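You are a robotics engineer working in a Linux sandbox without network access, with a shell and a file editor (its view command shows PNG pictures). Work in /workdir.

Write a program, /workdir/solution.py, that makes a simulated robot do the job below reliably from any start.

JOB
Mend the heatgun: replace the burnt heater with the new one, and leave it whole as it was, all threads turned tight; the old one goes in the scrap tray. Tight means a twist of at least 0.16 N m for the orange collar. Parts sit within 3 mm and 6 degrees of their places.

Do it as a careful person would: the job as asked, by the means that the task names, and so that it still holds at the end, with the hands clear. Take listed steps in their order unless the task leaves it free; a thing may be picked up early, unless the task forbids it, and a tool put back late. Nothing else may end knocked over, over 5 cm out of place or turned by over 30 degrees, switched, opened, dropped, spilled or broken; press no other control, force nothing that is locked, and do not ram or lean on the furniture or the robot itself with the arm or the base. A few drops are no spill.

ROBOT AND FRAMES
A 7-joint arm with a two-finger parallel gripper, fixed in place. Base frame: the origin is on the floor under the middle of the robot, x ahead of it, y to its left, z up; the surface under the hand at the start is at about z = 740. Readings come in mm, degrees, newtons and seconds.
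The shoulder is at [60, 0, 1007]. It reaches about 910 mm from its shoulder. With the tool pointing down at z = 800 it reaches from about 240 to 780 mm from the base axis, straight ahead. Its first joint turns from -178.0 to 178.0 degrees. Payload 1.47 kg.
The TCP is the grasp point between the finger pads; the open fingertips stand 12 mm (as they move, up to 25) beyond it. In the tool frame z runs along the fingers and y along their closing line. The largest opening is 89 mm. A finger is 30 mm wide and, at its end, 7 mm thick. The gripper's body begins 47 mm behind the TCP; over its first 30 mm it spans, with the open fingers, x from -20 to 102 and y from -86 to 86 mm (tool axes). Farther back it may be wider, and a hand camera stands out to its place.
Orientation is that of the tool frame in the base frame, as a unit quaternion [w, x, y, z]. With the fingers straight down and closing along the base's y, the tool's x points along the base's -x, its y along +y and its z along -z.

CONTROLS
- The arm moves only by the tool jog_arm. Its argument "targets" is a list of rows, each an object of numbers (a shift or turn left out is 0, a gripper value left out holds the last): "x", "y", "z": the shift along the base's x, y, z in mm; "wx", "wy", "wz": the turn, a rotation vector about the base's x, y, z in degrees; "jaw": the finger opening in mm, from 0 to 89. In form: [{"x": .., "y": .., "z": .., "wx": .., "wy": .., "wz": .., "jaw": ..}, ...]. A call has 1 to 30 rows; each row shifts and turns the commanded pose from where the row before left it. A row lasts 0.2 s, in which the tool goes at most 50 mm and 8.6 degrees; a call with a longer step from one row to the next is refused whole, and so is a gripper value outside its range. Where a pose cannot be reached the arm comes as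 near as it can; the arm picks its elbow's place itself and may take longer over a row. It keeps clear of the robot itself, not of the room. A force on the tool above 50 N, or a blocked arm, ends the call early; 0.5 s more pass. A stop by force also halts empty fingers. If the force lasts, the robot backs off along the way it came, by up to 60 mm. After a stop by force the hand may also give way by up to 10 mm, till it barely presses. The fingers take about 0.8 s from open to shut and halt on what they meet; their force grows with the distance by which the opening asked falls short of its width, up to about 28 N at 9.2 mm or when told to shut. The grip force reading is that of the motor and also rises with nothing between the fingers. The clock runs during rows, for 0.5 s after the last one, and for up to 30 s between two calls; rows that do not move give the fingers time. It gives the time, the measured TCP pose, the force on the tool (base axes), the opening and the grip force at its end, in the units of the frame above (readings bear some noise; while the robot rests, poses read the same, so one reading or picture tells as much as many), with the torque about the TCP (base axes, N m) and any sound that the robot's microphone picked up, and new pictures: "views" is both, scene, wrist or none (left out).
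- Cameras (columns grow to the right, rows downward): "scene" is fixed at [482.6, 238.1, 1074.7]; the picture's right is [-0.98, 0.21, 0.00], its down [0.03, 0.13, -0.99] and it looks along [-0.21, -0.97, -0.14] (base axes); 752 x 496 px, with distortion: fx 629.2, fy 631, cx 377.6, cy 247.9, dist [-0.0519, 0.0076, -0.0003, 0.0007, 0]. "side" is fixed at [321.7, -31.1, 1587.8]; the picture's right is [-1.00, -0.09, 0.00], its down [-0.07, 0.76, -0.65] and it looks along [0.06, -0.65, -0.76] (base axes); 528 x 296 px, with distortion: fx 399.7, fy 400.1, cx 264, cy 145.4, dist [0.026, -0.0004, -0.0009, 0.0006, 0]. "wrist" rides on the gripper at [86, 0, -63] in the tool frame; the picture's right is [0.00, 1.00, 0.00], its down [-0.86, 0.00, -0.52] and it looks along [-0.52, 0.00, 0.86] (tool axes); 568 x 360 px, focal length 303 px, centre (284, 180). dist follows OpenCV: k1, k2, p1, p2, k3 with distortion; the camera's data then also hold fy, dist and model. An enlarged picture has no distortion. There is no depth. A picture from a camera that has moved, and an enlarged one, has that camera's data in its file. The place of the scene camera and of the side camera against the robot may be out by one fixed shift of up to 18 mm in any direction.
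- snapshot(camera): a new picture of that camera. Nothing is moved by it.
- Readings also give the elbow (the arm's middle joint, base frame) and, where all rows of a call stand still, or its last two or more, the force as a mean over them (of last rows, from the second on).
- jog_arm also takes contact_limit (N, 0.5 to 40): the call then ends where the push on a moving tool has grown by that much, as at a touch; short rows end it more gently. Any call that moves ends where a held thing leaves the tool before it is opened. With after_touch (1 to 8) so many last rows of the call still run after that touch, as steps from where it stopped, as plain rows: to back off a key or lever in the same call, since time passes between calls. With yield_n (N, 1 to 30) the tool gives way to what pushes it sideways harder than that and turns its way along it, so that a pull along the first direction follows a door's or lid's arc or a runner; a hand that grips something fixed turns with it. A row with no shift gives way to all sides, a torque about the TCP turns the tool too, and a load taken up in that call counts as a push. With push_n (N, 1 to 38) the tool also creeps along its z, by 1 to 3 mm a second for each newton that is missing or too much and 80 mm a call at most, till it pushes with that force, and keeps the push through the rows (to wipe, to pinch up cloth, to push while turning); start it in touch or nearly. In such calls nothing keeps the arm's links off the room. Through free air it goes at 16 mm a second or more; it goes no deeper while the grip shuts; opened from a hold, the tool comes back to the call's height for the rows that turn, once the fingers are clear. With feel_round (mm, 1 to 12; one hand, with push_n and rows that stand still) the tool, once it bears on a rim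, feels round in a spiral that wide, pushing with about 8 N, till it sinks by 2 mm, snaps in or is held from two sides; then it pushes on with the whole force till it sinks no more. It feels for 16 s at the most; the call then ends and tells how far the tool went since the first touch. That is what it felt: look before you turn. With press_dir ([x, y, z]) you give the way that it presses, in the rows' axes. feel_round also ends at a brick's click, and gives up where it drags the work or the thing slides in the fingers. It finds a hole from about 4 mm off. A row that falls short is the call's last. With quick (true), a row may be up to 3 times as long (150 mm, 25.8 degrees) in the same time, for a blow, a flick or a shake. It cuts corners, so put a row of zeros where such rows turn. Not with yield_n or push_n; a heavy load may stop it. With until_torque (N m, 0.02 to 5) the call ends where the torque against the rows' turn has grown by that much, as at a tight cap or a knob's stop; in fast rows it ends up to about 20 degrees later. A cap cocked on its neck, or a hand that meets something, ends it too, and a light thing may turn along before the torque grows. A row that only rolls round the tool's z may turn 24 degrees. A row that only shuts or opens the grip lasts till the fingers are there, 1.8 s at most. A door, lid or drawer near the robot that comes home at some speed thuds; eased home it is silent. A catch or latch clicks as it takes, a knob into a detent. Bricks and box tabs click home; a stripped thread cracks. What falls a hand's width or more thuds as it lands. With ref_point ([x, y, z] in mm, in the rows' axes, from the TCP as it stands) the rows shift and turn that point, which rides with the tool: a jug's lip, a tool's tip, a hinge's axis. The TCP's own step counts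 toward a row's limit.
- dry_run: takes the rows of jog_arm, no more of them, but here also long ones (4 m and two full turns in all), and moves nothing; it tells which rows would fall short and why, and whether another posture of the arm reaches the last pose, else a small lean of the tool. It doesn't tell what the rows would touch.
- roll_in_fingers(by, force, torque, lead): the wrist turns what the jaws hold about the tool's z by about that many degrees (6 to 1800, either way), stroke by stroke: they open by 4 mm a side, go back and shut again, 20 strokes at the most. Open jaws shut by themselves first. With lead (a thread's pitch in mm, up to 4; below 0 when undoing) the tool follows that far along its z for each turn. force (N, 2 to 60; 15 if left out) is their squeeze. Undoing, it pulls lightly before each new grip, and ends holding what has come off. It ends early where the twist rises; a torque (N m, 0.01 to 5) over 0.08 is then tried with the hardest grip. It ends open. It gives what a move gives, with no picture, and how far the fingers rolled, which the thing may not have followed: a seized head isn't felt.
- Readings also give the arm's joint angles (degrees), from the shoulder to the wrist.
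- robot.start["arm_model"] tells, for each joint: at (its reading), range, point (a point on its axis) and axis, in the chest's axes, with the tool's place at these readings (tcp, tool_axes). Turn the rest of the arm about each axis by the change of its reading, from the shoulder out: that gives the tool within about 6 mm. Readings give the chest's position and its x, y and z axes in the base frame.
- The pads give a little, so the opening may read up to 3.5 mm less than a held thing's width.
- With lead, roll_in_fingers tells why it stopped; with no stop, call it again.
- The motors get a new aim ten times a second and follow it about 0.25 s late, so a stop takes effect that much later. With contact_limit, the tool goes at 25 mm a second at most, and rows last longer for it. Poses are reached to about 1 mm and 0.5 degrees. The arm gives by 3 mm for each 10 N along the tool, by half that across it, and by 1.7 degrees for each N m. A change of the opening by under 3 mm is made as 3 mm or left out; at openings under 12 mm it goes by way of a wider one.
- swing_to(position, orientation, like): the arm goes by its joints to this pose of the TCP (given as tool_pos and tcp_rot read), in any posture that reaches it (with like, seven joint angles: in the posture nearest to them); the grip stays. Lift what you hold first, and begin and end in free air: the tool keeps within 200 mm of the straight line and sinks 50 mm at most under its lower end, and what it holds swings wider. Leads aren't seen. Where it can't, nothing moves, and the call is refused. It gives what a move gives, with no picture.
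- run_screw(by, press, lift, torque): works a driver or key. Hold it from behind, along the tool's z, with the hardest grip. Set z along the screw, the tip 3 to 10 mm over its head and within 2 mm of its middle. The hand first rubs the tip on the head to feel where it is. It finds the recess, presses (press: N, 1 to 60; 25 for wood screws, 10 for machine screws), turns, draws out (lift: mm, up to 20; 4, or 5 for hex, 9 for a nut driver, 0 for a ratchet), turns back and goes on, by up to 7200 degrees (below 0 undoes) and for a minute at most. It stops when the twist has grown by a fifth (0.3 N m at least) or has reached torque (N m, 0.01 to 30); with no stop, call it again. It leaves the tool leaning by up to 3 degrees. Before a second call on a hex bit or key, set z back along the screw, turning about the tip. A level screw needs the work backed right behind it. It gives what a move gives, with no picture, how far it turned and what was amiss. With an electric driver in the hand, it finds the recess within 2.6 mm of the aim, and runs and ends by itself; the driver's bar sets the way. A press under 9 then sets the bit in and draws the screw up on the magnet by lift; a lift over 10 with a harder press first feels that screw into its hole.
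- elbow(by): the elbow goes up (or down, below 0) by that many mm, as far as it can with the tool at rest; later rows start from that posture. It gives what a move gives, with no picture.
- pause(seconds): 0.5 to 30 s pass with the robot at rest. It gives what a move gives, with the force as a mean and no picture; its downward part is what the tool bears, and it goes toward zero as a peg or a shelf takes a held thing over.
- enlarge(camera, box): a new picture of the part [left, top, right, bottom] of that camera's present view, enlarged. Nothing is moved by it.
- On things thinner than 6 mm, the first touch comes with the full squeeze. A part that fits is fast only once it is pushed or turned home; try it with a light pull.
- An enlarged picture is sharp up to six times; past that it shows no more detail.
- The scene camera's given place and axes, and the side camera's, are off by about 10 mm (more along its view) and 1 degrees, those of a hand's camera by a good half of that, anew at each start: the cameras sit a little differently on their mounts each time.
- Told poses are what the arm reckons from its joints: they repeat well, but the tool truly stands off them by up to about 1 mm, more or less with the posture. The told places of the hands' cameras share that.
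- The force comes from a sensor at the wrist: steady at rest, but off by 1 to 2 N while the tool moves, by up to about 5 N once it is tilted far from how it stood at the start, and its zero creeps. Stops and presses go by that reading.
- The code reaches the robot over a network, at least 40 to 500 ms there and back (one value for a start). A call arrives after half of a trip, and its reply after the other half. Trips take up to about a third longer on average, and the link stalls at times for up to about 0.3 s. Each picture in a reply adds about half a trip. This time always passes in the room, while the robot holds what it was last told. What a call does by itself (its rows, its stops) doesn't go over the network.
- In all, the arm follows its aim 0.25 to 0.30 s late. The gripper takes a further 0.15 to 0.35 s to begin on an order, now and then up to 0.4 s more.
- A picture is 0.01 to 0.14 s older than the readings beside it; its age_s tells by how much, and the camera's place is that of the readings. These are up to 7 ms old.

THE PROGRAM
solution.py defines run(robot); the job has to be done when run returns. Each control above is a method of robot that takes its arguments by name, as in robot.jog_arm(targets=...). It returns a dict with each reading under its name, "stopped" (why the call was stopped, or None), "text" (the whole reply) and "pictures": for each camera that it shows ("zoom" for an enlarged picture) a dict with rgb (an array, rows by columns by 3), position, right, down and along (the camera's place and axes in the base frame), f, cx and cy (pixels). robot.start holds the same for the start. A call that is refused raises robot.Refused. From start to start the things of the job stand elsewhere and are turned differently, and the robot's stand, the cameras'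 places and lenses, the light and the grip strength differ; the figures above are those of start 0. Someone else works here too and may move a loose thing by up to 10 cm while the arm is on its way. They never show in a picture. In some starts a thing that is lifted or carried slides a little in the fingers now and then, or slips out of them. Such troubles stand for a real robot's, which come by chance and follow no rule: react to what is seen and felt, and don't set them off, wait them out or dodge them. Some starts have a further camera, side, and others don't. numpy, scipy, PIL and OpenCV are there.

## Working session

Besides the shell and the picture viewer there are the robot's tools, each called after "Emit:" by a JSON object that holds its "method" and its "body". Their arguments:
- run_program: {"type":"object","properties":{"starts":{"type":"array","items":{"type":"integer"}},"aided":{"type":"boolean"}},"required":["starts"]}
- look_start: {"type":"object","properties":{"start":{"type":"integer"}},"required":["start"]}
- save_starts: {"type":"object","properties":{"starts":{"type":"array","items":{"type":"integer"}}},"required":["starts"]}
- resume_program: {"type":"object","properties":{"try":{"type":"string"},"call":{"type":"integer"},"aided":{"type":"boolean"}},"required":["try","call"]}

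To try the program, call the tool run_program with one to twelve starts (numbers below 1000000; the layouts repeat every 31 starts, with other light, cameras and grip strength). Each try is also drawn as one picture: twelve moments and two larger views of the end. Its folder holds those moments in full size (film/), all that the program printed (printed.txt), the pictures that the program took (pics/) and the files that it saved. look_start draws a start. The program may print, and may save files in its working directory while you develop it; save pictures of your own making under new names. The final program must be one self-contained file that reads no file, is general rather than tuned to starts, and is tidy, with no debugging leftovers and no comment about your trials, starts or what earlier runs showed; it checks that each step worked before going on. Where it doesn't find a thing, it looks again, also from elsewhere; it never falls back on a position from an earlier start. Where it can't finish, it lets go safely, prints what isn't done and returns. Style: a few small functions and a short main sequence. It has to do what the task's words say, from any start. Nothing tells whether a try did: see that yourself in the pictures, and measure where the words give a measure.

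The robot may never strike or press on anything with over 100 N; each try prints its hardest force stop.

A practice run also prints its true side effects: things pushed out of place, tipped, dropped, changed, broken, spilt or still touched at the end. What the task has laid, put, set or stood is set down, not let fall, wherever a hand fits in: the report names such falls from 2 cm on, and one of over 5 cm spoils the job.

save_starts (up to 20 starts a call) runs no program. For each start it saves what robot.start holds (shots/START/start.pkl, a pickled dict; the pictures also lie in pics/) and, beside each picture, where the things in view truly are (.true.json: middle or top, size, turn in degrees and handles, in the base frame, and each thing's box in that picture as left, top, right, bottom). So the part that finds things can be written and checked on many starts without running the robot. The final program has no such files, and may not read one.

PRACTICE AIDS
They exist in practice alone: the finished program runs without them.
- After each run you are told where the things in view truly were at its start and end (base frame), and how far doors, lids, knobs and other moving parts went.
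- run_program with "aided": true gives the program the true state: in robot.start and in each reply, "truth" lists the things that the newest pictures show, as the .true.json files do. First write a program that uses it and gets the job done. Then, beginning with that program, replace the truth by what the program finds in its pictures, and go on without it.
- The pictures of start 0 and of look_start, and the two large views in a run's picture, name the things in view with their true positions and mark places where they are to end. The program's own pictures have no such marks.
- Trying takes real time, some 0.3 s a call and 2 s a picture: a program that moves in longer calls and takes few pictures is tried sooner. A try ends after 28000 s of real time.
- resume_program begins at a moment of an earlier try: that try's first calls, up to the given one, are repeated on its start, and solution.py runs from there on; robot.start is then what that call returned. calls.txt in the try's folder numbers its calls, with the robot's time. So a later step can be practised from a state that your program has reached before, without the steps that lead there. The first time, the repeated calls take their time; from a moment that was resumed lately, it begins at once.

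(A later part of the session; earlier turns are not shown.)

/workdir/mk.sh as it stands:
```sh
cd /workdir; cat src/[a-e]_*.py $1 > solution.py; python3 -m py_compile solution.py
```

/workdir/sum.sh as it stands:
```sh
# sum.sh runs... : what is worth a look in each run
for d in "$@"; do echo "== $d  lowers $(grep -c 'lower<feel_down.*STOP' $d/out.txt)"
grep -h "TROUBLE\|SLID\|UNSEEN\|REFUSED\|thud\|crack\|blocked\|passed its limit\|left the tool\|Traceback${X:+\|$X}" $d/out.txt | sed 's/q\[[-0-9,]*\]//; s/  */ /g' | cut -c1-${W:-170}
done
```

```bash
cd /workdir && cat src/b_see.py src/c_bench.py
```

```text
# ---------------------------------------------------------------- pictures and models

Pose = namedtuple("Pose", "foot axis")
# bands: (from, to, radius, colour) along the axis; the search goes by the colour of the first.
# seat: the height of its foot in the gun.
# grip, width: how far over its foot it is taken from above, and its width there.
# lying: the height of its foot when it lies on its side, and by how much its axis then dips.
Part = namedtuple("Part", "name bands seat grip width lying")
NEW = Part("new heater", [(0, 10, 8.5, "brass"), (10, 16, 15.2, "white"), (16, 61.5, 9.9, "coil"),
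                          (61.5, 74.5, 3.7, "white")], SOCKET - 10, 48, 22, (17, 6))
OLD = NEW._replace(name="burnt heater", bands=NEW.bands[:1] + [(*band[:3], "black") for band in NEW.bands[1:]])
SLEEVE = Part("sleeve", [(0, 50, 14.9, "brown"), (-0.1, 0, 12.2, "brown"), (50, 50.1, 12.2, "brown")],
              SOCKET + 6, 40, 30.5, (15, 0))
SPACER = Part("spacer", [(0, 11, 15.2, "blue")], SOCKET + 56, 28.5, 31, (15, 0))
STACK = Part("sleeve with the spacer", [(50, 61, 15.2, "blue"), SLEEVE.bands[0]], SLEEVE.seat, 43, 31, None)
COLLAR = Part("collar", [(0, 17, 28.5, "orange")], SOCKET - 9, 25, 57, None)
BARREL = Part("barrel with the collar", COLLAR.bands + [(17, 77, 18.8, "any"), (92, 100, 11, "any")],
              SOCKET, 60, 38, (30.5, 9))
LOOSE = (NEW, OLD, SLEEVE, SPACER, STACK, BARREL)
# what shows of a part between the fingers: the collar as it hangs from the barrel, the heater's cap and tip
IN_HAND = {BARREL.name: BARREL._replace(bands=[(-11, 6, 28.5, "orange")]),
           NEW.name: NEW._replace(bands=[(58, 61.5, 9.9, "white"), NEW.bands[-1]])}

# hue, half its range and least saturation
HUES = {"orange": (-33, 20, 0.45), "red": (0, 13, 0.4), "teal": (172, 18, 0.3), "blue": (130, 25, 0.14),
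        "brass": (-75, 15, 0.75), "brown": (-66, 15, 0.45), "wood": (-65, 18, 0.2)}
RING = np.column_stack([f(np.radians(np.arange(0, 360, 10))) for f in (np.cos, np.sin)])


def logs(rgb):
    return np.log(cv2.GaussianBlur(rgb.astype(np.float32), (0, 0), 0.8) + 4)


def wood_colour(rgb):
    """The bench's colour, against which all other colours are judged."""
    light = logs(rgb)
    red, blue = light[..., 0] - light[..., 1], light[..., 2] - light[..., 1]
    wood = (red > 0) & (red < 0.45) & (blue < -0.2) & (blue > -0.8) & (light[..., 1] > 3.8)
    return np.median(light[wood], axis=0)


def ramp(value, width):
    return np.clip(0.5 + value / width, 0, 1)


def sample(image, pixels):
    return cv2.remap(image, pixels[None].astype(np.float32), None, cv2.INTER_LINEAR,
                     borderMode=cv2.BORDER_REPLICATE)[0]


class View:
    """One picture of the hand camera. `mount` is the shift and turn by which its told place is off."""

    def __init__(self, picture, wood, mount):
        self.picture, self.f, self.centre = picture, picture["f"], np.array([picture["cx"], picture["cy"]])
        self.remount(mount)
        light = logs(picture["rgb"]) - wood
        red, blue = light[..., 0] - light[..., 1] + 0.15, light[..., 2] - light[..., 1] - 0.32
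        self.hue, self.sat, self.light = np.degrees(np.arctan2(blue, red)), np.hypot(red, blue), light[..., 1]
        self.tone = np.dstack([red, blue, 0.4 * self.light])

    def remount(self, mount):
        told = np.column_stack([self.picture[name] for name in ("right", "down", "along")])
        self.eye, self.axes = self.picture["position"] + told @ mount[:3], told @ spin(mount[3:])

    def pixels(self, points):
        local = (points - self.eye) @ self.axes
        return self.centre + self.f * local[..., :2] / np.maximum(local[..., 2:], 1)

    def points(self, pixels, z):
        """Where the rays through these pixels meet the level z."""
        flat = (pixels - self.centre) / self.f
        rays = flat @ self.axes[:, :2].T + self.axes[:, 2]
        return self.eye + rays * (z - self.eye[2]) / np.minimum(rays[..., 2:], -0.05)

    def scale(self, point):
        return self.f / ((point - self.eye) @ self.axes[:, 2])

    def colour(self, name):
        """How much each pixel has this colour, from 0 to 1."""
        if name == "any":
            return np.ones_like(self.light)
        if name == "black":
            return ramp(-0.65 - self.light - self.sat, 0.3)
        if name in ("white", "coil"):
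            return ramp(0.85 + self.light, 0.3) * ramp(0.24 - self.sat, 0.12)
        hue, spread, least = HUES[name]
        lit = 1 if name == "brown" else ramp(1.7 + self.light, 0.3)
        return ramp(spread - abs(wrap(self.hue - hue)), 6) * ramp(self.sat - least, 0.1) * lit

    def blobs(self, name):
        """The largest patches of a colour, each as its pixels."""
        mask = cv2.morphologyEx((self.colour(name) > 0.5).astype(np.uint8), cv2.MORPH_OPEN, np.ones((3, 3)))
        labels = cv2.connectedComponents(mask)[1]
        return [np.argwhere(labels == label)[:, ::-1].astype(np.float32)
                for label in np.argsort(-np.bincount(labels.ravel())[1:])[:5] + 1]


def centre_of(blob):
    return np.array(cv2.minEnclosingCircle(blob)[0])


def rims(band, pose):
    """Points on the two rims of a band."""
    across = unit(np.cross(pose.axis, [0.48, 0.6, 0.64]))
    ring = band[2] * RING @ np.array([across, np.cross(pose.axis, across)])
    return np.vstack([pose.foot + height * pose.axis + ring for height in band[:2]])


def outline(view, part, pose):
    """The visible edges of each band: its colour, the pixels, their outward normals and their spacing."""
    eye, sliver = (view.eye - pose.foot) @ pose.axis, 2 * view.scale(pose.foot)
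    nearer, edges = [], []
    for band in sorted(part.bands, key=lambda band: max(band[0] - eye, eye - band[1])):
        hull = cv2.convexHull(view.pixels(rims(band, pose)).astype(np.float32))[:, 0]
        sides = np.roll(hull, -1, axis=0) - hull
        lengths = np.hypot(*sides.T) + 1e-6
        normals, ends = sides[:, ::-1] * [1, -1] / lengths[:, None], np.cumsum(lengths)
        along = np.interp(np.linspace(0.005, 0.995, 100) * ends[-1], np.r_[0, ends], np.arange(len(hull) + 1))
        side = along.astype(int)
        pixels = hull[side] + (along - side)[:, None] * sides[side]
        seen = np.ones(len(pixels), bool)
        for other_normals, offsets in nearer:
            seen &= (pixels @ other_normals.T - offsets).max(axis=1) > sliver
        nearer.append((normals, (normals * hull).sum(axis=1)))
        if seen.any():
            edges.append((band[3], pixels[seen], normals[side][seen], ends[-1] / 100))
    return edges


def matcher(view, part, point, reach):
    """A function that scores a pose from 0 to 1: right colour inside, an edge within `reach` of the outline."""
    scale = view.scale(point)
    gap = max(1.0, reach * scale)
    tone = cv2.GaussianBlur(view.tone, (0, 0), gap / 2)
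    colours = {band[3]: view.colour(band[3]) for band in part.bands}
    if "coil" in colours:
        colours["coil"] = cv2.dilate(colours["coil"], np.ones((int(scale) * 2 + 1,) * 2))
    colours = {name: cv2.GaussianBlur(image, (0, 0), gap / 2) for name, image in colours.items()}

    def score(pose):
        scores, extents = [], []
        for colour, pixels, normals, spacing in outline(view, part, pose):
            change = sample(tone, pixels - gap * normals) - sample(tone, pixels + gap * normals)
            change = np.linalg.norm(change, axis=1)
            inside = sample(colours[colour], pixels - (gap + 0.5 * scale) * normals)
            scores.append(np.mean(inside * change / (change + 0.2)))
            extents.append(spacing * len(pixels))
        shares = np.divide(extents, sum(extents))
        return min([shares @ scores, *2.5 * np.compress(shares > 0.3, scores)])   # no large band may be missing
    return score


def length(part):
    return max(band[1] for band in part.bands)


def middle(part, pose):
    return pose.foot + length(part) / 2 * pose.axis


def fit(view, part, pose, shifts, turns=()):
    """Shift and turn a pose along the given directions till it matches the picture; gives it and its score."""
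    pivot, free = middle(part, pose), np.eye(len(shifts) + len(turns))
    scores = {reach: matcher(view, part, pivot, reach) for reach in (2.5, 1.0, 0.4)}

    def moved(x):
        turn = spin(x[len(shifts):] @ np.reshape(turns, (-1, 3)))
        return Pose(pivot + x[:len(shifts)] @ np.array(shifts) + turn @ (pose.foot - pivot), turn @ pose.axis)

    def cost(x, reach):
        return (x @ x) * 2e-4 - scores[reach](moved(x))

    def refine(x, reach):
        simplex = x + 1.5 * reach * np.vstack([0 * x, free])
        return minimize(cost, x, args=(reach,), method="Nelder-Mead",
                        options=dict(initial_simplex=simplex, xatol=0.1 * reach, fatol=1e-3)).x

    grid = [a * free[0] + b * free[1] for a in range(-9, 10, 3) for b in range(-9, 10, 3)]
    starts = [0 * free[0], refine(min(grid, key=lambda x: cost(x, 2.5)), 2.5)]
    best = moved(refine(min((refine(x, 1.0) for x in starts), key=lambda x: cost(x, 1.0)), 0.4))
    return best, scores[1.0](best)


def lying(part, centre, heading):
    """The pose of a part that lies on its side with its middle over a point."""
    height, dip = part.lying
    axis = spin(heading * UP) @ spin([0, dip, 0])[:, 0]
    return Pose(centre + height * UP - length(part) / 2 * at(axis, 0), axis)


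def standing(pose):
    return pose.axis[2] > 0.7


def resting_pose(view, part, point):
    """The pose, standing or lying near a point of the bench, in which the part matches best, and its score."""
    rests = [Pose(TABLE * UP, UP)]
    if part.lying:
        rests += [lying(part, TABLE * UP, heading) for heading in range(0, 360, 10)]
    poses = []
    for blob in view.blobs(part.bands[0][3]):
        if np.linalg.norm(view.points(centre_of(blob), point[2]) - point) < 35:
            for foot, axis in rests:
                mark = foot + np.mean(part.bands[0][:2]) * axis
                poses.append(Pose(foot + view.points(centre_of(blob), mark[2]) - mark, axis))
    if not poses:
        return None, 0
    pose = max(poses, key=matcher(view, part, point, 3))
    return fit(view, part, pose, FLAT, [] if standing(pose) else [UP])


# ---------------------------------------------------------------- the bench as it is known

CELL, CELLS = 3.0, 400   # the map of the bench, centred on the gun
MATCH = 0.27             # least score of a part that counts as seen


class Job:
    """The arm, its camera, and what has been learnt about the bench."""

    def __init__(self, robot):
        self.robot, self.arm = robot, Arm(robot)
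        self.lens = {key: robot.start["pictures"]["wrist"][key] for key in ("f", "cx", "cy")}
        self.wood, self.mount = None, np.zeros(6)
        self.gun = self.handle = self.tray = self.board = self.bare = None
        self.tight = self.bars = None  # the collar's height and the grille's heading before the gun was opened
        self.places = {}               # a part and its pose, by its name or as what is on the "gun"
        self.held = self.hold = None   # the part in the fingers, and its pose in the tool's axes
        self.lain = None               # the tool's axes against the heading of a part that was taken lying

    def look(self, point=None, reach=60):
        """The hand camera's whole view, or an enlarged one that reaches so far round a point."""
        if point is None:
            picture = self.robot.snapshot(camera="wrist")["pictures"]["wrist"]
        else:
            x, y, depth = CAMERA_AXES.T @ (self.arm.axes.T @ (point - self.arm.tcp) - CAMERA) - self.mount[:3]
            centre, scale = np.array([self.lens["cx"], self.lens["cy"]]), self.lens["f"] / max(depth, 50)
            half = centre * np.clip(reach * scale / centre[1], 0.17, 1)
            pixel = np.clip(centre + scale * np.array([x, y]), half, 2 * centre - half)
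            box = np.r_[pixel - half, pixel + half].astype(int).tolist()
            picture = self.robot.enlarge(camera="wrist", box=box)["pictures"]["zoom"]
        return View(picture, wood_colour(picture["rgb"]) if self.wood is None else self.wood, self.mount)

    def overlook(self, point, distance=400):
        """The whole view from high above a point of the bench."""
        arm = self.arm
        R = aim(min(arm.bearing(point), MAST - 5), np.clip(arm.radius(point) / 18 - 8, 14, 40))
        camera = at(point, TABLE) - distance * R @ CAMERA_AXES @ unit([0, -0.12, 1])
        p = camera - R @ CAMERA
        arm.travel(arm.polar(min(arm.bearing(p), MAST - 5), np.clip(arm.radius(p), 400, 740), max(p[2], HIGH)), R)
        return self.look()

    def lookouts(self, first):
        """Views of the place where a thing is expected, and then of the whole bench."""
        yield self.overlook(first)
        bearing = self.arm.bearing(self.gun)
        for distance, radii in ((480, (620,)), (380, (760, 480))):
            for radius in radii:
                for turn in (0, -22, 22):
                    yield self.overlook(self.arm.polar(bearing + turn, radius, TABLE), distance)

    def note(self, part, pose):
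        """Put a part on the map, in place of whatever was thought to be there."""
        self.places = {name: place for name, place in self.places.items()
                       if np.linalg.norm((middle(*place) - middle(part, pose))[:2]) > 15}
        self.places[part.name] = part, pose

    def cells(self, points):
        return (points[..., :2] - self.gun[:2]) @ spin(self.handle * UP)[:2, :2] / CELL + CELLS / 2

    def on_gun(self, along, across):
        """The point of the bench that lies so far along the gun's handle, and so far behind it."""
        offset = np.stack([along, across, 0 * along], axis=-1)
        return at(self.gun, TABLE) + offset @ spin(self.handle * UP).T

    def grid(self):
        steps = (np.arange(CELLS) - CELLS / 2) * CELL
        return self.on_gun(*np.meshgrid(steps, steps))

    def heights(self, without=None):
        """The height of all known things over the map of the bench."""
        heights = TABLE + self.board

        def stamp(points, top):
            mask = np.zeros(heights.shape, np.uint8)
            cv2.fillConvexPoly(mask, cv2.convexHull(np.round(self.cells(points)).astype(np.int32)), 1)
            heights[mask > 0] = np.maximum(heights[mask > 0], top)

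        for start, end, half, top in GUN_BLOCKS:
            stamp(self.on_gun(np.array([start, start, end, end]), np.array([-half, half, -half, half])), TABLE + top)
        stamp(self.gun[:2] + 30 * RING, SOCKET)
        if self.tray is not None:
            stamp(self.tray, TABLE + 4)
            for side in zip(self.tray, np.roll(self.tray, 1, axis=0)):
                stamp(np.array(side), TRAY_RIM)
        for part, pose in self.places.values():
            for band in part.bands * (part is not without):
                stamp(rims(band, pose), rims(band, pose)[:, 2].max())
        return heights


def find_gun(job):
    """Look along the bench for the orange collar; gives its middle."""
    arm = job.arm
    bearing = min(arm.bearing(arm.p), MAST - 8)
    arm.go(at(arm.p, HIGH + 135), jaw=89)
    arm.go(arm.polar(bearing, 450, HIGH + 135))
    for turn in (0, 30, -30, 60, -60):
        if bearing + turn < MAST:
            arm.cross(arm.polar(bearing + turn, 500, HIGH + 215), aim(bearing + turn, 33))
            view = job.look()
            job.wood = wood_colour(view.picture["rgb"])
            for blob in view.blobs("orange")[:3]:
                point = view.points(centre_of(blob), SOCKET)
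                pose, score = fit(job.look(point, 70), COLLAR, Pose(at(point, COLLAR.seat), UP), FLAT)
                if score > MATCH and arm.radius(point) < 760:
                    return at(pose.foot, SOCKET)
    raise Trouble("the gun was not found")


def seated(job, part):
    return Pose(at(job.gun, part.seat), UP)


def calibrate(job):
    """Sight the collar from all round; that tells both where the gun is and how the camera sits on the hand."""
    def misses(x):
        errors = [x[:3] / 20, x[3:6] / 2]
        for view, seen in sightings:
            view.remount(x[:6])
            error = (at(x[6:], centre[2]) - view.eye) @ view.axes - seen
            errors.append(error - 0.8 * unit(seen) * (error @ unit(seen)))   # distances are the least sure
        return np.concatenate(errors)

    arm, sightings = job.arm, []
    bearing, radius = arm.bearing(job.gun), arm.radius(job.gun)
    for short, height, turn, lean in ((60, 100, 0, 30), (110, 0, 95, TOP), (20, -50, 100, TOP), (-25, -50, 0, TOP),
                                      (20, -50, -100, TOP), (110, 0, -95, TOP), (90, -30, 0, TOP), (150, 0, 0, 35)):
        arm.go(arm.polar(bearing, radius - short, HIGH + height), aim(bearing + turn, lean))
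        centre = middle(COLLAR, seated(job, COLLAR))
        view = job.look(centre, 55)
        pose, score = fit(view, COLLAR, seated(job, COLLAR), [*view.axes.T[:2], 2 * unit(centre - view.eye)])
        if score > MATCH:
            sightings.append((view, (middle(COLLAR, pose) - view.eye) @ view.axes))
            x = least_squares(misses, np.r_[job.mount, job.gun[:2]], loss="soft_l1", f_scale=0.5).x
            job.mount, job.gun = x[:6], at(x[6:], SOCKET)
    if len(sightings) < 6 or np.percentile(abs(misses(x)), 80) > 1.2:
        job.mount = np.zeros(6)
        raise Trouble("the views of the collar do not agree")


def outermost(job):
    """The outermost part that is seen on the gun, if there is any, and its pose."""
    job.arm.travel(job.gun + 135 * UP, aim(job.arm.bearing(job.gun), TOP), jaw=70)
    view = job.look(job.gun + 30 * UP, 55)
    job.places.pop("gun", None)
    for rivals in ((COLLAR,), (STACK,), (SPACER,), (SLEEVE, OLD, NEW)):
        pose, score, part = max(((*fit(view, part, seated(job, part), FLAT), part) for part in rivals),
                                key=lambda x: x[1])
        if score > MATCH and np.linalg.norm((pose.foot - job.gun)[:2]) < 7:
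            job.places["gun"] = (BARREL, seated(job, BARREL)) if part is COLLAR else (part, pose)
            return job.places["gun"]
    return None, None


def grille(job):
    """The heading of the bars in the barrel's nozzle, as seen from above the gun."""
    top, steps = job.gun + length(BARREL) * UP, np.linspace(-6, 6, 49)
    view = job.look(top, 35)
    pixels = view.pixels(top + np.stack(np.meshgrid(steps, steps), axis=-1) @ FLAT)
    dy, dx = np.gradient(cv2.remap(view.light, pixels.astype(np.float32), None, cv2.INTER_LINEAR))
    return np.angle(-np.sum((dx + 1j * dy) ** 2), deg=True) / 2


def seen_as(job, view, colours):
    """The cells of the map that show one of these colours."""
    mask = sum(view.colour(name) for name in colours)
    return cv2.remap(mask, view.pixels(job.grid()).astype(np.float32), None, cv2.INTER_LINEAR) > 0.5


def map_bench(job):
    """Map the gun's handle, the leaflet's board behind it, the bare bench and the tray."""
    outward = level(job.arm.bearing(job.gun))
    views = [job.overlook(job.gun + offset * outward, 520) for offset in (110, -170)]
    if job.handle is None:
        job.handle = handle_in(job, views[0])
        low = np.any([seen_as(job, view, ["wood", "red", "orange"]) for view in views], axis=0)
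        low[:CELLS // 2 + int(50 / CELL)] = True
        board = 1 - cv2.medianBlur(low.astype(np.uint8), 3)
        board = cv2.morphologyEx(board, cv2.MORPH_CLOSE, np.ones((3, 3)))
        board = cv2.morphologyEx(board, cv2.MORPH_OPEN, cv2.getStructuringElement(cv2.MORPH_ELLIPSE, (17, 17)))
        job.board = np.minimum(2.2 * CELL * np.cumsum(board, axis=0), 270)
    job.bare = np.any([seen_as(job, view, ["wood"]) for view in views], axis=0)
    for corners in map(tray_in, views):
        job.tray = job.tray if corners is None else corners


def handle_in(job, view):
    """The heading of the gun's teal handle."""
    teal = view.points(np.argwhere(view.colour("teal") > 0.5)[:, ::-1], TABLE + 55) - job.gun
    teal = teal[abs(np.hypot(*teal.T[:2]) - 85) < 35]
    if len(teal) < 100:
        raise Trouble("the gun's handle was not found")
    return heading_of(np.median(teal, axis=0))


def tray_in(view):
    """The corners of the scrap tray's rim, if the view shows all of it."""
    for blob in view.blobs("red")[:2]:
        box = cv2.minAreaRect(view.points(blob, TRAY_RIM - 3)[:, :2].astype(np.float32))
        if np.allclose(sorted(box[1]), (110, 150), atol=16):
            return cv2.boxPoints(box)
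    return None


def find_tray(job):
    first = job.on_gun(np.array(250), np.array(0)) if job.tray is None else at(job.tray.mean(axis=0), TABLE)
    for view in job.lookouts(first):
        job.tray = tray_in(view)
        if job.tray is not None:
            return at(job.tray.mean(axis=0), TABLE + 4)
    raise Trouble("the scrap tray was not found")


def candidates(job, view, colour):
    """The points of the bench that show a colour, but for those behind the gun's axis or the leaflet."""
    for pixel in map(centre_of, view.blobs(colour)):
        point = view.points(pixel, TABLE + 25)
        column, row = np.clip(job.cells(point).astype(int), 0, CELLS - 1)
        ray = np.array([view.points(pixel, z) for z in np.linspace(SOCKET, SOCKET + 70, 8)])
        if job.board[row, column] < 120 and np.linalg.norm((ray - job.gun)[:, :2], axis=1).min() > 20:
            yield point


def spot(job, part, view, expected):
    """The part's pose, if it rests on the bench within this view. Others of its colour go on the map as well."""
    colour = part.bands[0][3]
    alike = [other for other in LOOSE if other.bands[0][3] == colour]
    for point in sorted(candidates(job, view, colour), key=lambda point: np.linalg.norm(point - expected)):
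        close = job.look(point, 90)
        pose, score, found = max(((*resting_pose(close, other, point), other) for other in alike), key=lambda x: x[1])
        if score > MATCH:
            if found in (SLEEVE, SPACER) and not standing(pose) and pose.axis @ (pose.foot - job.arm.shoulder) < 0:
                pose = Pose(pose.foot + length(found) * pose.axis, -pose.axis)   # either end will do as its foot
            job.note(found, pose)
            if found is part:
                return pose
    return None


def find(job, part):
    """Look for a part where it was last, and then elsewhere."""
    known = job.places.pop(part.name, None)
    expected = middle(*known) if known else job.on_gun(np.array(150), np.array(20))
    for view in job.lookouts(expected):
        pose = spot(job, part, view, expected)
        if pose:
            return pose
    raise Trouble(f"the {part.name} was not found")


def free_spot(job, room, wish):
    """The bare, well reached point of the bench that is nearest to the wish and has this much room."""
    grid = job.grid()
    free = job.bare & (job.heights() < TABLE + 1)
    space = CELL * cv2.distanceTransform(cv2.medianBlur(free.astype(np.uint8), 3), cv2.DIST_L2, 3)
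    x, y = (grid - job.arm.shoulder).transpose(2, 0, 1)[:2]
    reached = (abs(np.hypot(x, y) - 530) < 130) & (np.degrees(np.arctan2(y, x)) < MAST - 1)
    cost = np.linalg.norm(grid - at(wish, TABLE), axis=2) + 10 * np.maximum(room - space, 0) + 1e4 * ~reached
    row, column = np.unravel_index(cost.argmin(), cost.shape)
    if space[row, column] < 45:
        raise Trouble("there is no free place on the bench")
    return grid[row, column]


def hand_points(opening):
    """Points that fill the hand, in the tool's axes."""
    inner, tip = opening / 2, fingertip(opening)
    blocks = [(-38, 38, 0, 50, -200, -77), (-58, -38, 0, 15, -130, -85), (64, 104, 0, 20, -85, -45),
              (-130, 50, 0, 70, -290, -215), (-20, 20, 0, inner + 42, -77, -47),
              (-15, 15, inner, inner + 7, tip - 22, tip), (-15, 15, inner, inner + 15, tip - 45, tip - 22),
              (-18, 18, inner, inner + 30, -47, tip - 45)]
    points = np.vstack([np.stack(np.meshgrid(*[np.linspace(a, b, int((b - a) / 9) + 2) for a, b in
                                               np.reshape(block, (3, 2))]), axis=-1).reshape(-1, 3)
                        for block in blocks])
    return np.vstack([points, points * [1, -1, 1]])


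def approach(p, R):
    """The point from which the hand comes in to a pose near the bench."""
    return p + 70 * unit(UP - R[:, 2])


def choose(job, options, without=None):
    """The cheapest of the options (cost, p, R, opening, ...) that is in reach and clear of things, or None."""
    arm, heights = job.arm, job.heights(without)
    maps = [cv2.dilate(heights, np.ones((size, size))) for size in (3, 9)]
    best, lowest = None, np.inf
    for option in sorted(options, key=lambda option: option[0]):
        cost, p, R, opening = option[:4]
        near = approach(p, R)
        if cost >= lowest:
            break
        if abs(wrap(facing(R) - arm.bearing(p))) < 160 and arm.reaches(p, R) and arm.reaches(near, R):
            path = np.vstack([np.linspace(p, near, 4), np.linspace(near, arm.above(near, R), 5)[1:]])
            points = (path[:, None] + hand_points(opening) @ R.T).reshape(-1, 3)
            column, row = np.clip(np.round(job.cells(points)).astype(int), 0, CELLS - 1).T
            clear, roomy = [(points[:, 2] - ground[row, column]).min() > 1 for ground in maps]
            if clear and cost + 3 * (not roomy) < lowest:
                best, lowest = option, cost + 3 * (not roomy)
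    return best
```

```bash
cd /workdir && sh mk.sh ex/h.py && echo ok
```

```text
ok
```

Emit:
{"method": "run_program", "body": {"starts": [5030,5027], "aided": true}}

```text
start 5030: the program ran to its end; ended at 840 s after 438 calls; force stops 0; side effects: none; picture: runs/068_start5030/film.png
truly, at the start (base frame, mm): steel barrel middle [310.0, -578.0, 878.0], turned -135.0 degrees; heater middle [353.0, -531.0, 756.0], turned -5.0 degrees; orange collar middle [310.0, -578.0, 829.0], turned -135.0 degrees; gun scrap top [420.0, -647.0, 744.0], turned -139.0 degrees
truly, at the end (base frame, mm): steel barrel middle [309.0, -578.0, 878.0], turned -136.0 degrees; heater middle [310.0, -579.0, 856.0], turned 119.0 degrees; orange collar middle [310.0, -578.0, 829.0], turned -45.0 degrees; burnt heater middle [426.0, -638.0, 757.0], turned 146.0 degrees; gun scrap top [420.0, -647.0, 744.0], turned -139.0 degrees; scrap tray middle [420.0, -647.0, 755.0], turned -139.0 degrees
The new heater has snapped home.
The collar is tight: 0.42 N m.
The heatgun is mended.

start 5027: the program ran to its end; ended at 986 s after 617 calls; force stops 0; side effects: none; picture: runs/068_start5027/film.png
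truly, at the start (base frame, mm): steel barrel middle [90.0, 628.0, 878.0], turned 0.0 degrees; heater middle [431.0, 753.0, 753.0], turned -154.0 degrees; orange collar middle [90.0, 628.0, 829.0], turned 0.0 degrees; gun scrap top [412.0, 619.0, 744.0], turned -5.0 degrees; scrap tray middle [412.0, 619.0, 755.0], turned -5.0 degrees
truly, at the end (base frame, mm): steel barrel middle [91.0, 628.0, 878.0], turned 0.0 degrees; heater middle [90.0, 628.0, 856.0], turned -68.0 degrees; orange collar middle [90.0, 628.0, 829.0], turned 7.0 degrees; burnt heater middle [404.0, 617.0, 757.0], turned -38.0 degrees; gun scrap top [413.0, 620.0, 744.0], turned -5.0 degrees; scrap tray middle [413.0, 620.0, 755.0], turned -5.0 degrees
The new heater has snapped home.
The collar is tight: 0.36 N m.
The heatgun is mended.
```

```bash
cd /workdir && cat > solution.py <<'E'
def run(robot):
    s = robot.start
    print({k: s.get(k) for k in ("time_s", "tool_pos", "wrist_force", "ft_torque", "grip_width", "stopped", "heard")})
    print([k for k in s if "hard" in k], [s[k] for k in s if "hard" in k])
    r = robot.snapshot(camera="wrist")
    for t in r.get("truth", []):
        if "barrel" in t["name"] or "collar" in t["name"] or "heater" in t["name"]:
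            print(t)
E
X='twist\|tighten' W=200 sh sum.sh runs/068_start5027 | head -5; grep -v '^   #' runs/068_start5027/out.txt | grep "STEP" 
```

```text
== runs/068_start5027  lowers 2
STEP tighten the collar call 389 t 640.7
 #394 654s reach_collar<tighten_collar p[ 90.8 620.9 841.3] F[ 1. -0.8 -0.7] Tz0.14 w73.6 
 #395 656s stroke<tighten_collar p[ 95.7 622.5 841. ] F[-0.9 0.5 -0.6] Tz-0.04 w73.6 
 #397 661s stroke<tighten_collar p[ 85.7 621.6 841.5] F[ 2.9 -0.7 -0.3] Tz0.46 w57.3 STOP stopped in row 11: the torque grew by the amount asked; the commanded pose is now the measured one 
STEP find the gun call 0 t 0
STEP take the collar, the barrel, the spacer and the sleeve off call 46 t 62.3
STEP put the burnt heater in the scrap tray call 193 t 346.5
STEP fit the new heater call 240 t 411.4
STEP put the sleeve, the spacer and the barrel back call 328 t 552.0
STEP tighten the collar call 389 t 640.7
```

Emit:
{"method": "resume_program", "body": {"try": "067_start5030", "call": 402, "aided": true}}

```text
start 5030: the program ran to its end; ended at 723 s after 1 calls; force stops 0; side effects: none; picture: runs/069_start5030/film.png
truly, at the start (base frame, mm): steel barrel middle [310.0, -578.0, 878.0], turned -135.0 degrees; heater middle [353.0, -531.0, 756.0], turned -5.0 degrees; orange collar middle [310.0, -578.0, 829.0], turned -135.0 degrees; gun scrap top [420.0, -647.0, 744.0], turned -139.0 degrees
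truly, at the end (base frame, mm): steel barrel middle [309.0, -579.0, 878.0], turned -132.0 degrees; heater middle [310.0, -578.0, 856.0], turned 123.0 degrees; orange collar middle [310.0, -578.0, 835.0], turned -46.0 degrees; burnt heater middle [431.0, -634.0, 757.0], turned 143.0 degrees; gun scrap top [420.0, -647.0, 744.0], turned -139.0 degrees; scrap tray middle [420.0, -647.0, 755.0], turned -139.0 degrees; leaflet middle [546.0, -804.0, 873.0], turned -132.0 degrees
{'time_s': 722.3, 'tool_pos': [306.5, -571.9, 841.6], 'wrist_force': [-0.2, -0.3, -1.0], 'ft_torque': [-0.08, -0.12, 0.07], 'grip_width': 74.1, 'stopped': None, 'heard': None}
[] []
{'name': 'steel barrel', 'centre': [309.0, -579.0, 878.0], 'size': [44.0, 44.0, 100.0], 'yaw': -132.0, 'tilt': 0, 'foot_top_z': [828.0, 928.0]}
{'name': 'heater', 'centre': [310.0, -578.0, 856.0], 'size': [31.0, 31.0, 75.0], 'yaw': 123.0, 'tilt': 0, 'foot_top_z': [818.0, 893.0]}
{'name': 'orange collar', 'centre': [310.0, -578.0, 835.0], 'size': [58.0, 58.0, 19.0], 'yaw': -46.0, 'tilt': 0, 'foot_top_z': [825.0, 844.0]}
{'name': 'burnt heater', 'centre': [431.0, -634.0, 757.0], 'size': [31.0, 31.0, 75.0], 'yaw': 143.0, 'tilt': 96, 'foot_top_z': [733.0, 782.0]}
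```

Emit:
{"method": "resume_program", "body": {"try": "067_start5030", "call": 445, "aided": true}}

```text
start 5030: the program ran to its end; ended at 843 s after 1 calls; force stops 0; side effects: gun collar is still touched; picture: runs/070_start5030/film.png
truly, at the start (base frame, mm): steel barrel middle [310.0, -578.0, 878.0], turned -135.0 degrees; heater middle [353.0, -531.0, 756.0], turned -5.0 degrees; orange collar middle [310.0, -578.0, 829.0], turned -135.0 degrees; gun scrap top [420.0, -647.0, 744.0], turned -139.0 degrees
truly, at the end (base frame, mm): steel barrel middle [309.0, -579.0, 878.0], turned -132.0 degrees; orange collar middle [310.0, -578.0, 829.0], turned 35.0 degrees; burnt heater middle [431.0, -634.0, 757.0], turned 143.0 degrees; gun scrap top [420.0, -647.0, 744.0], turned -139.0 degrees; scrap tray middle [420.0, -647.0, 755.0], turned -139.0 degrees; leaflet middle [546.0, -804.0, 873.0], turned -132.0 degrees
{'time_s': 842.1, 'tool_pos': [312.1, -571.7, 841.3], 'wrist_force': [0.4, -0.8, 1.7], 'ft_torque': [-0.23, -0.02, 0.03], 'grip_width': 56.7, 'stopped': None, 'heard': None}
[] []
{'name': 'steel barrel', 'centre': [309.0, -579.0, 878.0], 'size': [44.0, 44.0, 100.0], 'yaw': -132.0, 'tilt': 0, 'foot_top_z': [828.0, 928.0]}
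{'name': 'orange collar', 'centre': [310.0, -578.0, 829.0], 'size': [58.0, 58.0, 19.0], 'yaw': 35.0, 'tilt': 0, 'foot_top_z': [820.0, 839.0]}
{'name': 'burnt heater', 'centre': [431.0, -634.0, 757.0], 'size': [31.0, 31.0, 75.0], 'yaw': 143.0, 'tilt': 96, 'foot_top_z': [733.0, 782.0]}
```

Emit:
{"method": "resume_program", "body": {"try": "067_start5030", "call": 449, "aided": true}}

```text
start 5030: the program ran to its end; ended at 854 s after 1 calls; force stops 0; side effects: gun collar is still touched; picture: runs/071_start5030/film.png
truly, at the start (base frame, mm): steel barrel middle [310.0, -578.0, 878.0], turned -135.0 degrees; heater middle [353.0, -531.0, 756.0], turned -5.0 degrees; orange collar middle [310.0, -578.0, 829.0], turned -135.0 degrees; gun scrap top [420.0, -647.0, 744.0], turned -139.0 degrees
truly, at the end (base frame, mm): steel barrel middle [309.0, -579.0, 878.0], turned -132.0 degrees; orange collar middle [310.0, -578.0, 829.0], turned -47.0 degrees; burnt heater middle [431.0, -634.0, 757.0], turned 143.0 degrees; gun scrap top [420.0, -647.0, 744.0], turned -139.0 degrees; scrap tray middle [420.0, -647.0, 755.0], turned -139.0 degrees; leaflet middle [546.0, -804.0, 873.0], turned -132.0 degrees
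{'time_s': 853.8, 'tool_pos': [311.6, -572.3, 840.7], 'wrist_force': [-0.4, -0.4, -0.4], 'ft_torque': [-0.2, 0.03, 0.15], 'grip_width': 57.7, 'stopped': 'stopped in row 12: the torque grew by the amount asked; the commanded pose is now the measured one', 'heard': None}
[] []
{'name': 'steel barrel', 'centre': [309.0, -579.0, 878.0], 'size': [44.0, 44.0, 100.0], 'yaw': -132.0, 'tilt': 0, 'foot_top_z': [828.0, 928.0]}
{'name': 'orange collar', 'centre': [310.0, -578.0, 829.0], 'size': [58.0, 58.0, 19.0], 'yaw': -47.0, 'tilt': 0, 'foot_top_z': [819.0, 838.0]}
{'name': 'burnt heater', 'centre': [431.0, -634.0, 757.0], 'size': [31.0, 31.0, 75.0], 'yaw': 143.0, 'tilt': 96, 'foot_top_z': [733.0, 782.0]}
```

Emit:
{"method": "resume_program", "body": {"try": "067_start5030", "call": 453, "aided": true}}

```text
start 5030: the program ran to its end; ended at 862 s after 1 calls; force stops 0; side effects: gun collar is still touched; picture: runs/072_start5030/film.png
truly, at the start (base frame, mm): steel barrel middle [310.0, -578.0, 878.0], turned -135.0 degrees; heater middle [353.0, -531.0, 756.0], turned -5.0 degrees; orange collar middle [310.0, -578.0, 829.0], turned -135.0 degrees; gun scrap top [420.0, -647.0, 744.0], turned -139.0 degrees
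truly, at the end (base frame, mm): steel barrel middle [309.0, -579.0, 878.0], turned -132.0 degrees; orange collar middle [310.0, -578.0, 829.0], turned -48.0 degrees; burnt heater middle [431.0, -634.0, 757.0], turned 143.0 degrees; gun scrap top [420.0, -647.0, 744.0], turned -139.0 degrees; scrap tray middle [420.0, -647.0, 755.0], turned -139.0 degrees; leaflet middle [546.0, -804.0, 873.0], turned -132.0 degrees
{'time_s': 861.6, 'tool_pos': [304.8, -572.9, 842.2], 'wrist_force': [0.7, 1.3, -1.0], 'ft_torque': [0.01, -0.18, 0.27], 'grip_width': 57.7, 'stopped': None, 'heard': None}
[] []
{'name': 'steel barrel', 'centre': [309.0, -579.0, 878.0], 'size': [44.0, 44.0, 100.0], 'yaw': -132.0, 'tilt': 0, 'foot_top_z': [828.0, 928.0]}
{'name': 'orange collar', 'centre': [310.0, -578.0, 829.0], 'size': [58.0, 58.0, 19.0], 'yaw': -47.0, 'tilt': 0, 'foot_top_z': [819.0, 838.0]}
{'name': 'burnt heater', 'centre': [431.0, -634.0, 757.0], 'size': [31.0, 31.0, 75.0], 'yaw': 143.0, 'tilt': 96, 'foot_top_z': [733.0, 782.0]}
```

```bash
cd /workdir && awk '/STEP tighten/{f=1} f' runs/068_start5027/out.txt | grep '#' | sed 's/q\[[-0-9,]*\]//; s/  */ /g; s/STOP stopped in/STOP/; s/: the torque.*//; s/<tighten_collar//' | cut -c1-110 | sed -n '1,45p;200,240p'
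```

```text
 #390 643s rise<travel p[ 90.5 628. 1015.2] F[-0.1 -0.2 -0.4] Tz0.01 w69.7 
 #391 644s rise<travel p[ 90.5 628. 1015. ] F[ 0. 0. -0.4] Tz0.01 w69.7 
 #392 647s swing<cross p[ 87.2 540.5 1015.4] F[ 1.2 -0.8 -0.3] Tz0.18 w69.9 
 #393 649s travel<reach_collar p[ 86.7 540.3 893.9] F[ 1.1 -0.8 -0.5] Tz0.17 w73.6 
 #394 654s reach_collar p[ 90.8 620.9 841.3] F[ 1. -0.8 -0.7] Tz0.14 w73.6 
 #395 656s stroke p[ 95.7 622.5 841. ] F[-0.9 0.5 -0.6] Tz-0.04 w73.6 
 #396 658s jaw<grip_collar p[ 94.4 621.9 841.5] F[-2.7 -3.4 0.5] Tz-0.04 w57.3 
 #397 661s stroke p[ 85.7 621.6 841.5] F[ 2.9 -0.7 -0.3] Tz0.46 w57.3 STOP row 11
 #398 663s jaw p[ 85.7 621.6 841.5] F[ 2.9 -1.1 -0.5] Tz0.44 w73.6 
 #399 665s stroke<twist p[ 91.5 621.3 841.1] F[ 0.4 -0.4 -0.6] Tz0.06 w73.6 
 #400 667s jaw<grip_collar p[ 90.8 620.8 841.5] F[-2.2 -0.3 -0.3] Tz0.05 w57.5 
 #401 668s stroke<twist p[ 90.7 620.7 841.5] F[-2.1 -0.1 -0.2] Tz0.15 w57.5 
 #402 669s stroke<twist p[ 90.6 620.7 841.4] F[-2.6 0.1 0. ] Tz0.15 w57.5 
 #403 670s stroke<twist p[ 90.5 620.7 841.4] F[-2.6 0.5 -0.8] Tz0.12 w57.5 
 #404 671s stroke<twist p[ 90.4 620.7 841.4] F[-2.1 0.6 -0.7] Tz0.18 w57.5 
 #405 672s stroke<twist p[ 90.3 620.7 841.4] F[-2.2 0.3 -0.7] Tz0.16 w57.5 
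 #406 673s stroke<twist p[ 90.2 620.7 841.2] F[-3. -0.1 -0.5] Tz0.16 w57.5 
 #407 674s stroke<twist p[ 90.1 620.7 841.2] F[-2.5 -0.1 -0.4] Tz0.15 w57.5 
 #408 675s stroke<twist p[ 90. 620.7 841.2] F[-2.6 -0.1 -0.6] Tz0.17 w57.5 
 #409 676s stroke<twist p[ 89.9 620.7 841.2] F[-2.7 0. -0.4] Tz0.19 w57.5 
 #410 677s stroke<twist p[ 89.8 620.7 841.2] F[-2.4 0. -0.5] Tz0.19 w57.5 
 #411 678s stroke<twist p[ 89.7 620.8 841.2] F[-2.8 0.2 -0.8] Tz0.18 w57.5 
 #412 679s stroke<twist p[ 89.7 620.8 841.5] F[-2.2 0. -0.7] Tz0.20 w57.5 
 #413 681s jaw p[ 90.7 620.8 840.8] F[ 1.3 -0.4 -0.7] Tz0.19 w73.6 
 #414 683s stroke p[ 95.8 622.8 840.8] F[-0.8 0.5 -0.3] Tz-0.04 w73.6 
 #415 685s jaw<grip_collar p[ 94.4 622.1 841. ] F[-2.7 -3.5 0.6] Tz-0.03 w57.3 
 #416 689s stroke p[ 85.8 621.8 840.9] F[1.2 0. 0.4] Tz0.46 w57.3 STOP row 11
 #417 691s jaw p[ 85.8 621.9 841. ] F[ 3.1 -1.1 -0.1] Tz0.46 w74.3 
 #418 693s stroke<twist p[ 92.4 621.5 841.6] F[ 0.6 -0.2 -0.8] Tz0.08 w74.3 
 #419 696s jaw<grip_collar p[ 90.8 621.3 841.8] F[-2.3 0.1 -0.7] Tz0.05 w57.5 
 #420 697s stroke<twist p[ 90.7 621.3 841.8] F[-2.7 -0.1 -0.9] Tz0.12 w57.5 
 #421 698s stroke<twist p[ 90.6 621.3 841.8] F[-2.7 -0.2 -0.5] Tz0.14 w57.5 
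 #422 699s stroke<twist p[ 90.5 621.2 841.8] F[-3. 0.6 -0.3] Tz0.13 w57.5 
 #423 700s stroke<twist p[ 90.4 621.2 841.8] F[-2.9 0.1 -0.4] Tz0.14 w57.5 
 #424 701s stroke<twist p[ 90.3 621.2 841.8] F[-2.5 0.1 -0.7] Tz0.17 w57.5 
 #425 702s stroke<twist p[ 90.3 621.3 841.8] F[-3. -0.1 -0.7] Tz0.14 w57.5 
 #426 703s stroke<twist p[ 90.1 621.3 841.8] F[-2.8 0.2 -0.4] Tz0.18 w57.5 
 #427 704s stroke<twist p[ 90. 621.3 841.8] F[-2.5 0.2 -0.9] Tz0.20 w57.5 
 #428 705s stroke<twist p[ 89.9 621.3 841.8] F[-2.9 0.1 -0.7] Tz0.16 w57.5 
 #429 706s stroke<twist p[ 89.8 621.3 841.8] F[-2.4 0.2 -0.5] Tz0.19 w57.5 
 #430 707s stroke<twist p[ 89.7 621.3 841.9] F[-2.7 0.4 -0.7] Tz0.23 w57.5 
 #431 708s stroke<twist p[ 89.6 621.3 841.9] F[-2.5 0.1 -0.8] Tz0.21 w57.5 
 #432 710s jaw p[ 91. 621.1 841.9] F[ 1.2 -0.3 -0.6] Tz0.17 w73.6 
 #433 712s stroke p[ 94.9 622.8 842.2] F[-0.6 0.6 -0.5] Tz0.01 w73.6 
 #434 714s jaw<grip_collar p[ 94.4 621.8 842.1] F[-2.6 -3.5 0.4] Tz-0.03 w57.3 
 #589 946s stroke<twist p[ 93. 621.1 841.4] F[ 0.3 -0.2 -1.3] Tz0.06 w74.3 
 #590 948s jaw<grip_collar p[ 91. 620.7 841.7] F[-2.3 -0.2 -1.1] Tz0.05 w57.5 
 #591 949s stroke<twist p[ 90.9 620.7 841.7] F[-1.7 -0.3 -1.3] Tz0.12 w57.5 
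 #592 950s stroke<twist p[ 90.8 620.7 841.7] F[-2.7 0.1 -1.1] Tz0.15 w57.5 
 #593 951s stroke<twist p[ 90.7 620.6 841.7] F[-2.1 0.3 -1. ] Tz0.14 w57.5 
 #594 952s stroke<twist p[ 90.6 620.6 841.7] F[-2.5 0.3 -0.6] Tz0.20 w57.5 
 #595 953s stroke<twist p[ 90.5 620.6 841.7] F[-2.5 0.2 -0.8] Tz0.19 w57.5 
 #596 954s stroke<twist p[ 90.2 620.6 841.7] F[-2.8 0.3 -0.9] Tz0.22 w57.5 
 #597 955s stroke<twist p[ 90.1 620.6 841.6] F[-3.1 0.3 -1.1] Tz0.18 w57.5 
 #598 956s stroke<twist p[ 90. 620.6 841.6] F[-3.2 0.1 -1.1] Tz0.19 w57.5 
 #599 957s stroke<twist p[ 89.9 620.6 841.6] F[-2.8 0. -1.3] Tz0.22 w57.5 
 #600 958s stroke<twist p[ 89.7 620.6 841.6] F[-2.8 0.3 -1.1] Tz0.26 w57.5 
 #601 959s stroke<twist p[ 89.7 620.6 841.5] F[-2.6 0.3 -1.3] Tz0.25 w57.5 
 #602 960s stroke<twist p[ 89.6 620.6 841.5] F[-3. 0.1 -1.3] Tz0.26 w57.5 
 #603 962s jaw p[ 89.6 620.6 841.5] F[ 1.2 -0.6 -0.8] Tz0.21 w73.6 
 #604 964s stroke p[ 96.3 622.7 841. ] F[-0.4 0.6 -0.6] Tz0.03 w73.6 
 #605 967s jaw<grip_collar p[ 94.7 621.7 841.4] F[-2.1 -2.8 -0.3] Tz0.07 w57.3 
 #606 970s stroke p[ 88.7 622.7 841.6] F[ 1. 0.8 -1.1] Tz-0.03 w57.3 STOP row 8
 #607 971s jaw p[ 88.7 622.7 841.6] F[ 1.6 -0.8 -1.4] Tz0.27 w73.6 
 #608 973s stroke<twist p[ 92. 621. 841.1] F[ 0.1 -0.2 -1.4] Tz0.05 w73.6 
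 #609 975s jaw<grip_collar p[ 91. 620.5 841.2] F[-2.3 -0.1 -1.3] Tz0.00 w57.5 
 #610 976s stroke<twist p[ 91. 620.5 841.2] F[-2.1 0.4 -1.3] Tz0.39 w57.5 
 #611 977s stroke<twist p[ 90.8 620.4 841.2] F[-1.9 0.6 -1. ] Tz0.41 w57.5 
 #612 979s jaw<leave_collar p[ 92.2 620.6 841.1] F[ 0.6 -0.1 -1.1] Tz0.09 w73.6 
 #613 980s stroke<leave_collar p[ 90.5 620.7 841.5] F[ 1.5 -0.9 -0.8] Tz0.23 w73.6 
 #614 982s leave_collar p[ 86.4 539.7 893.7] F[ 1.2 -0.6 -1.3] Tz0.20 w73.6 
 fit063 #615 collar_height collar s0.60 foot[ 89.6 628.5 818.9] moved[-1.2 0.1 -3.1] turn0.0 ERR [-0.4 0.5 -0.
 #616 985s rise<back_off p[ 84.5 500.8 951.5] F[ 1.2 -0.8 -1.2] Tz0.19 w73.6 
 #617 986s rise<back_off p[ 84.2 491.1 1014.7] F[ 1.3 -0.6 -1.1] Tz0.23 w73.6 
```

Emit:
{"method": "resume_program", "body": {"try": "067_start5030", "call": 454, "aided": true}}

```text
start 5030: the program ran to its end; ended at 864 s after 1 calls; force stops 0; side effects: none; picture: runs/073_start5030/film.png
truly, at the start (base frame, mm): steel barrel middle [310.0, -578.0, 878.0], turned -135.0 degrees; heater middle [353.0, -531.0, 756.0], turned -5.0 degrees; orange collar middle [310.0, -578.0, 829.0], turned -135.0 degrees; gun scrap top [420.0, -647.0, 744.0], turned -139.0 degrees
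truly, at the end (base frame, mm): steel barrel middle [309.0, -579.0, 878.0], turned -132.0 degrees; orange collar middle [310.0, -578.0, 829.0], turned -47.0 degrees; burnt heater middle [431.0, -634.0, 757.0], turned 143.0 degrees; gun scrap top [420.0, -647.0, 744.0], turned -139.0 degrees; scrap tray middle [420.0, -647.0, 755.0], turned -139.0 degrees; leaflet middle [546.0, -804.0, 873.0], turned -132.0 degrees
{'time_s': 863.8, 'tool_pos': [304.1, -573.1, 842.0], 'wrist_force': [-0.1, -0.6, -0.9], 'ft_torque': [-0.01, -0.15, 0.09], 'grip_width': 74.1, 'stopped': None, 'heard': None}
[] []
{'name': 'steel barrel', 'centre': [309.0, -579.0, 878.0], 'size': [44.0, 44.0, 100.0], 'yaw': -132.0, 'tilt': 0, 'foot_top_z': [828.0, 928.0]}
{'name': 'orange collar', 'centre': [310.0, -578.0, 829.0], 'size': [58.0, 58.0, 19.0], 'yaw': -47.0, 'tilt': 0, 'foot_top_z': [819.0, 838.0]}
{'name': 'burnt heater', 'centre': [431.0, -634.0, 757.0], 'size': [31.0, 31.0, 75.0], 'yaw': 143.0, 'tilt': 96, 'foot_top_z': [733.0, 782.0]}
```

Emit:
{"method": "resume_program", "body": {"try": "067_start5030", "call": 459, "aided": true}}

```text
start 5030: the program ran to its end; ended at 872 s after 1 calls; force stops 0; side effects: none; picture: runs/074_start5030/film.png
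truly, at the start (base frame, mm): steel barrel middle [310.0, -578.0, 878.0], turned -135.0 degrees; heater middle [353.0, -531.0, 756.0], turned -5.0 degrees; orange collar middle [310.0, -578.0, 829.0], turned -135.0 degrees; gun scrap top [420.0, -647.0, 744.0], turned -139.0 degrees
truly, at the end (base frame, mm): steel barrel middle [309.0, -579.0, 878.0], turned -132.0 degrees; orange collar middle [310.0, -578.0, 829.0], turned -47.0 degrees; burnt heater middle [431.0, -634.0, 757.0], turned 143.0 degrees; gun scrap top [420.0, -647.0, 744.0], turned -139.0 degrees; scrap tray middle [420.0, -647.0, 755.0], turned -139.0 degrees
{'time_s': 871.6, 'tool_pos': [254.6, -452.6, 1015.2], 'wrist_force': [-0.1, -0.5, -1.2], 'ft_torque': [-0.09, -0.14, 0.06], 'grip_width': 74.1, 'stopped': None, 'heard': None}
[] []
{'name': 'steel barrel', 'centre': [309.0, -579.0, 878.0], 'size': [44.0, 44.0, 100.0], 'yaw': -132.0, 'tilt': 0, 'foot_top_z': [828.0, 928.0]}
{'name': 'orange collar', 'centre': [310.0, -578.0, 829.0], 'size': [58.0, 58.0, 19.0], 'yaw': -47.0, 'tilt': 0, 'foot_top_z': [819.0, 838.0]}
{'name': 'burnt heater', 'centre': [431.0, -634.0, 757.0], 'size': [31.0, 31.0, 75.0], 'yaw': 143.0, 'tilt': 96, 'foot_top_z': [733.0, 782.0]}
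```

```bash
cd /workdir && sh mk.sh && grep '#' runs/043_start4034/out.txt | tail -22 | sed 's/q\[[-0-9,]*\]//; s/  */ /g; s/<tighten_collar//' | cut -c1-220; grep -l "passed its limit\|above 50\|50 N" runs/*/out.txt | head -30
```

```text
runs/016_start6/out.txt
runs/017_start2/out.txt
runs/017_start3/out.txt
runs/029_start26/out.txtgrep: runs/043_start4034/out.txt: No such file or directory
```

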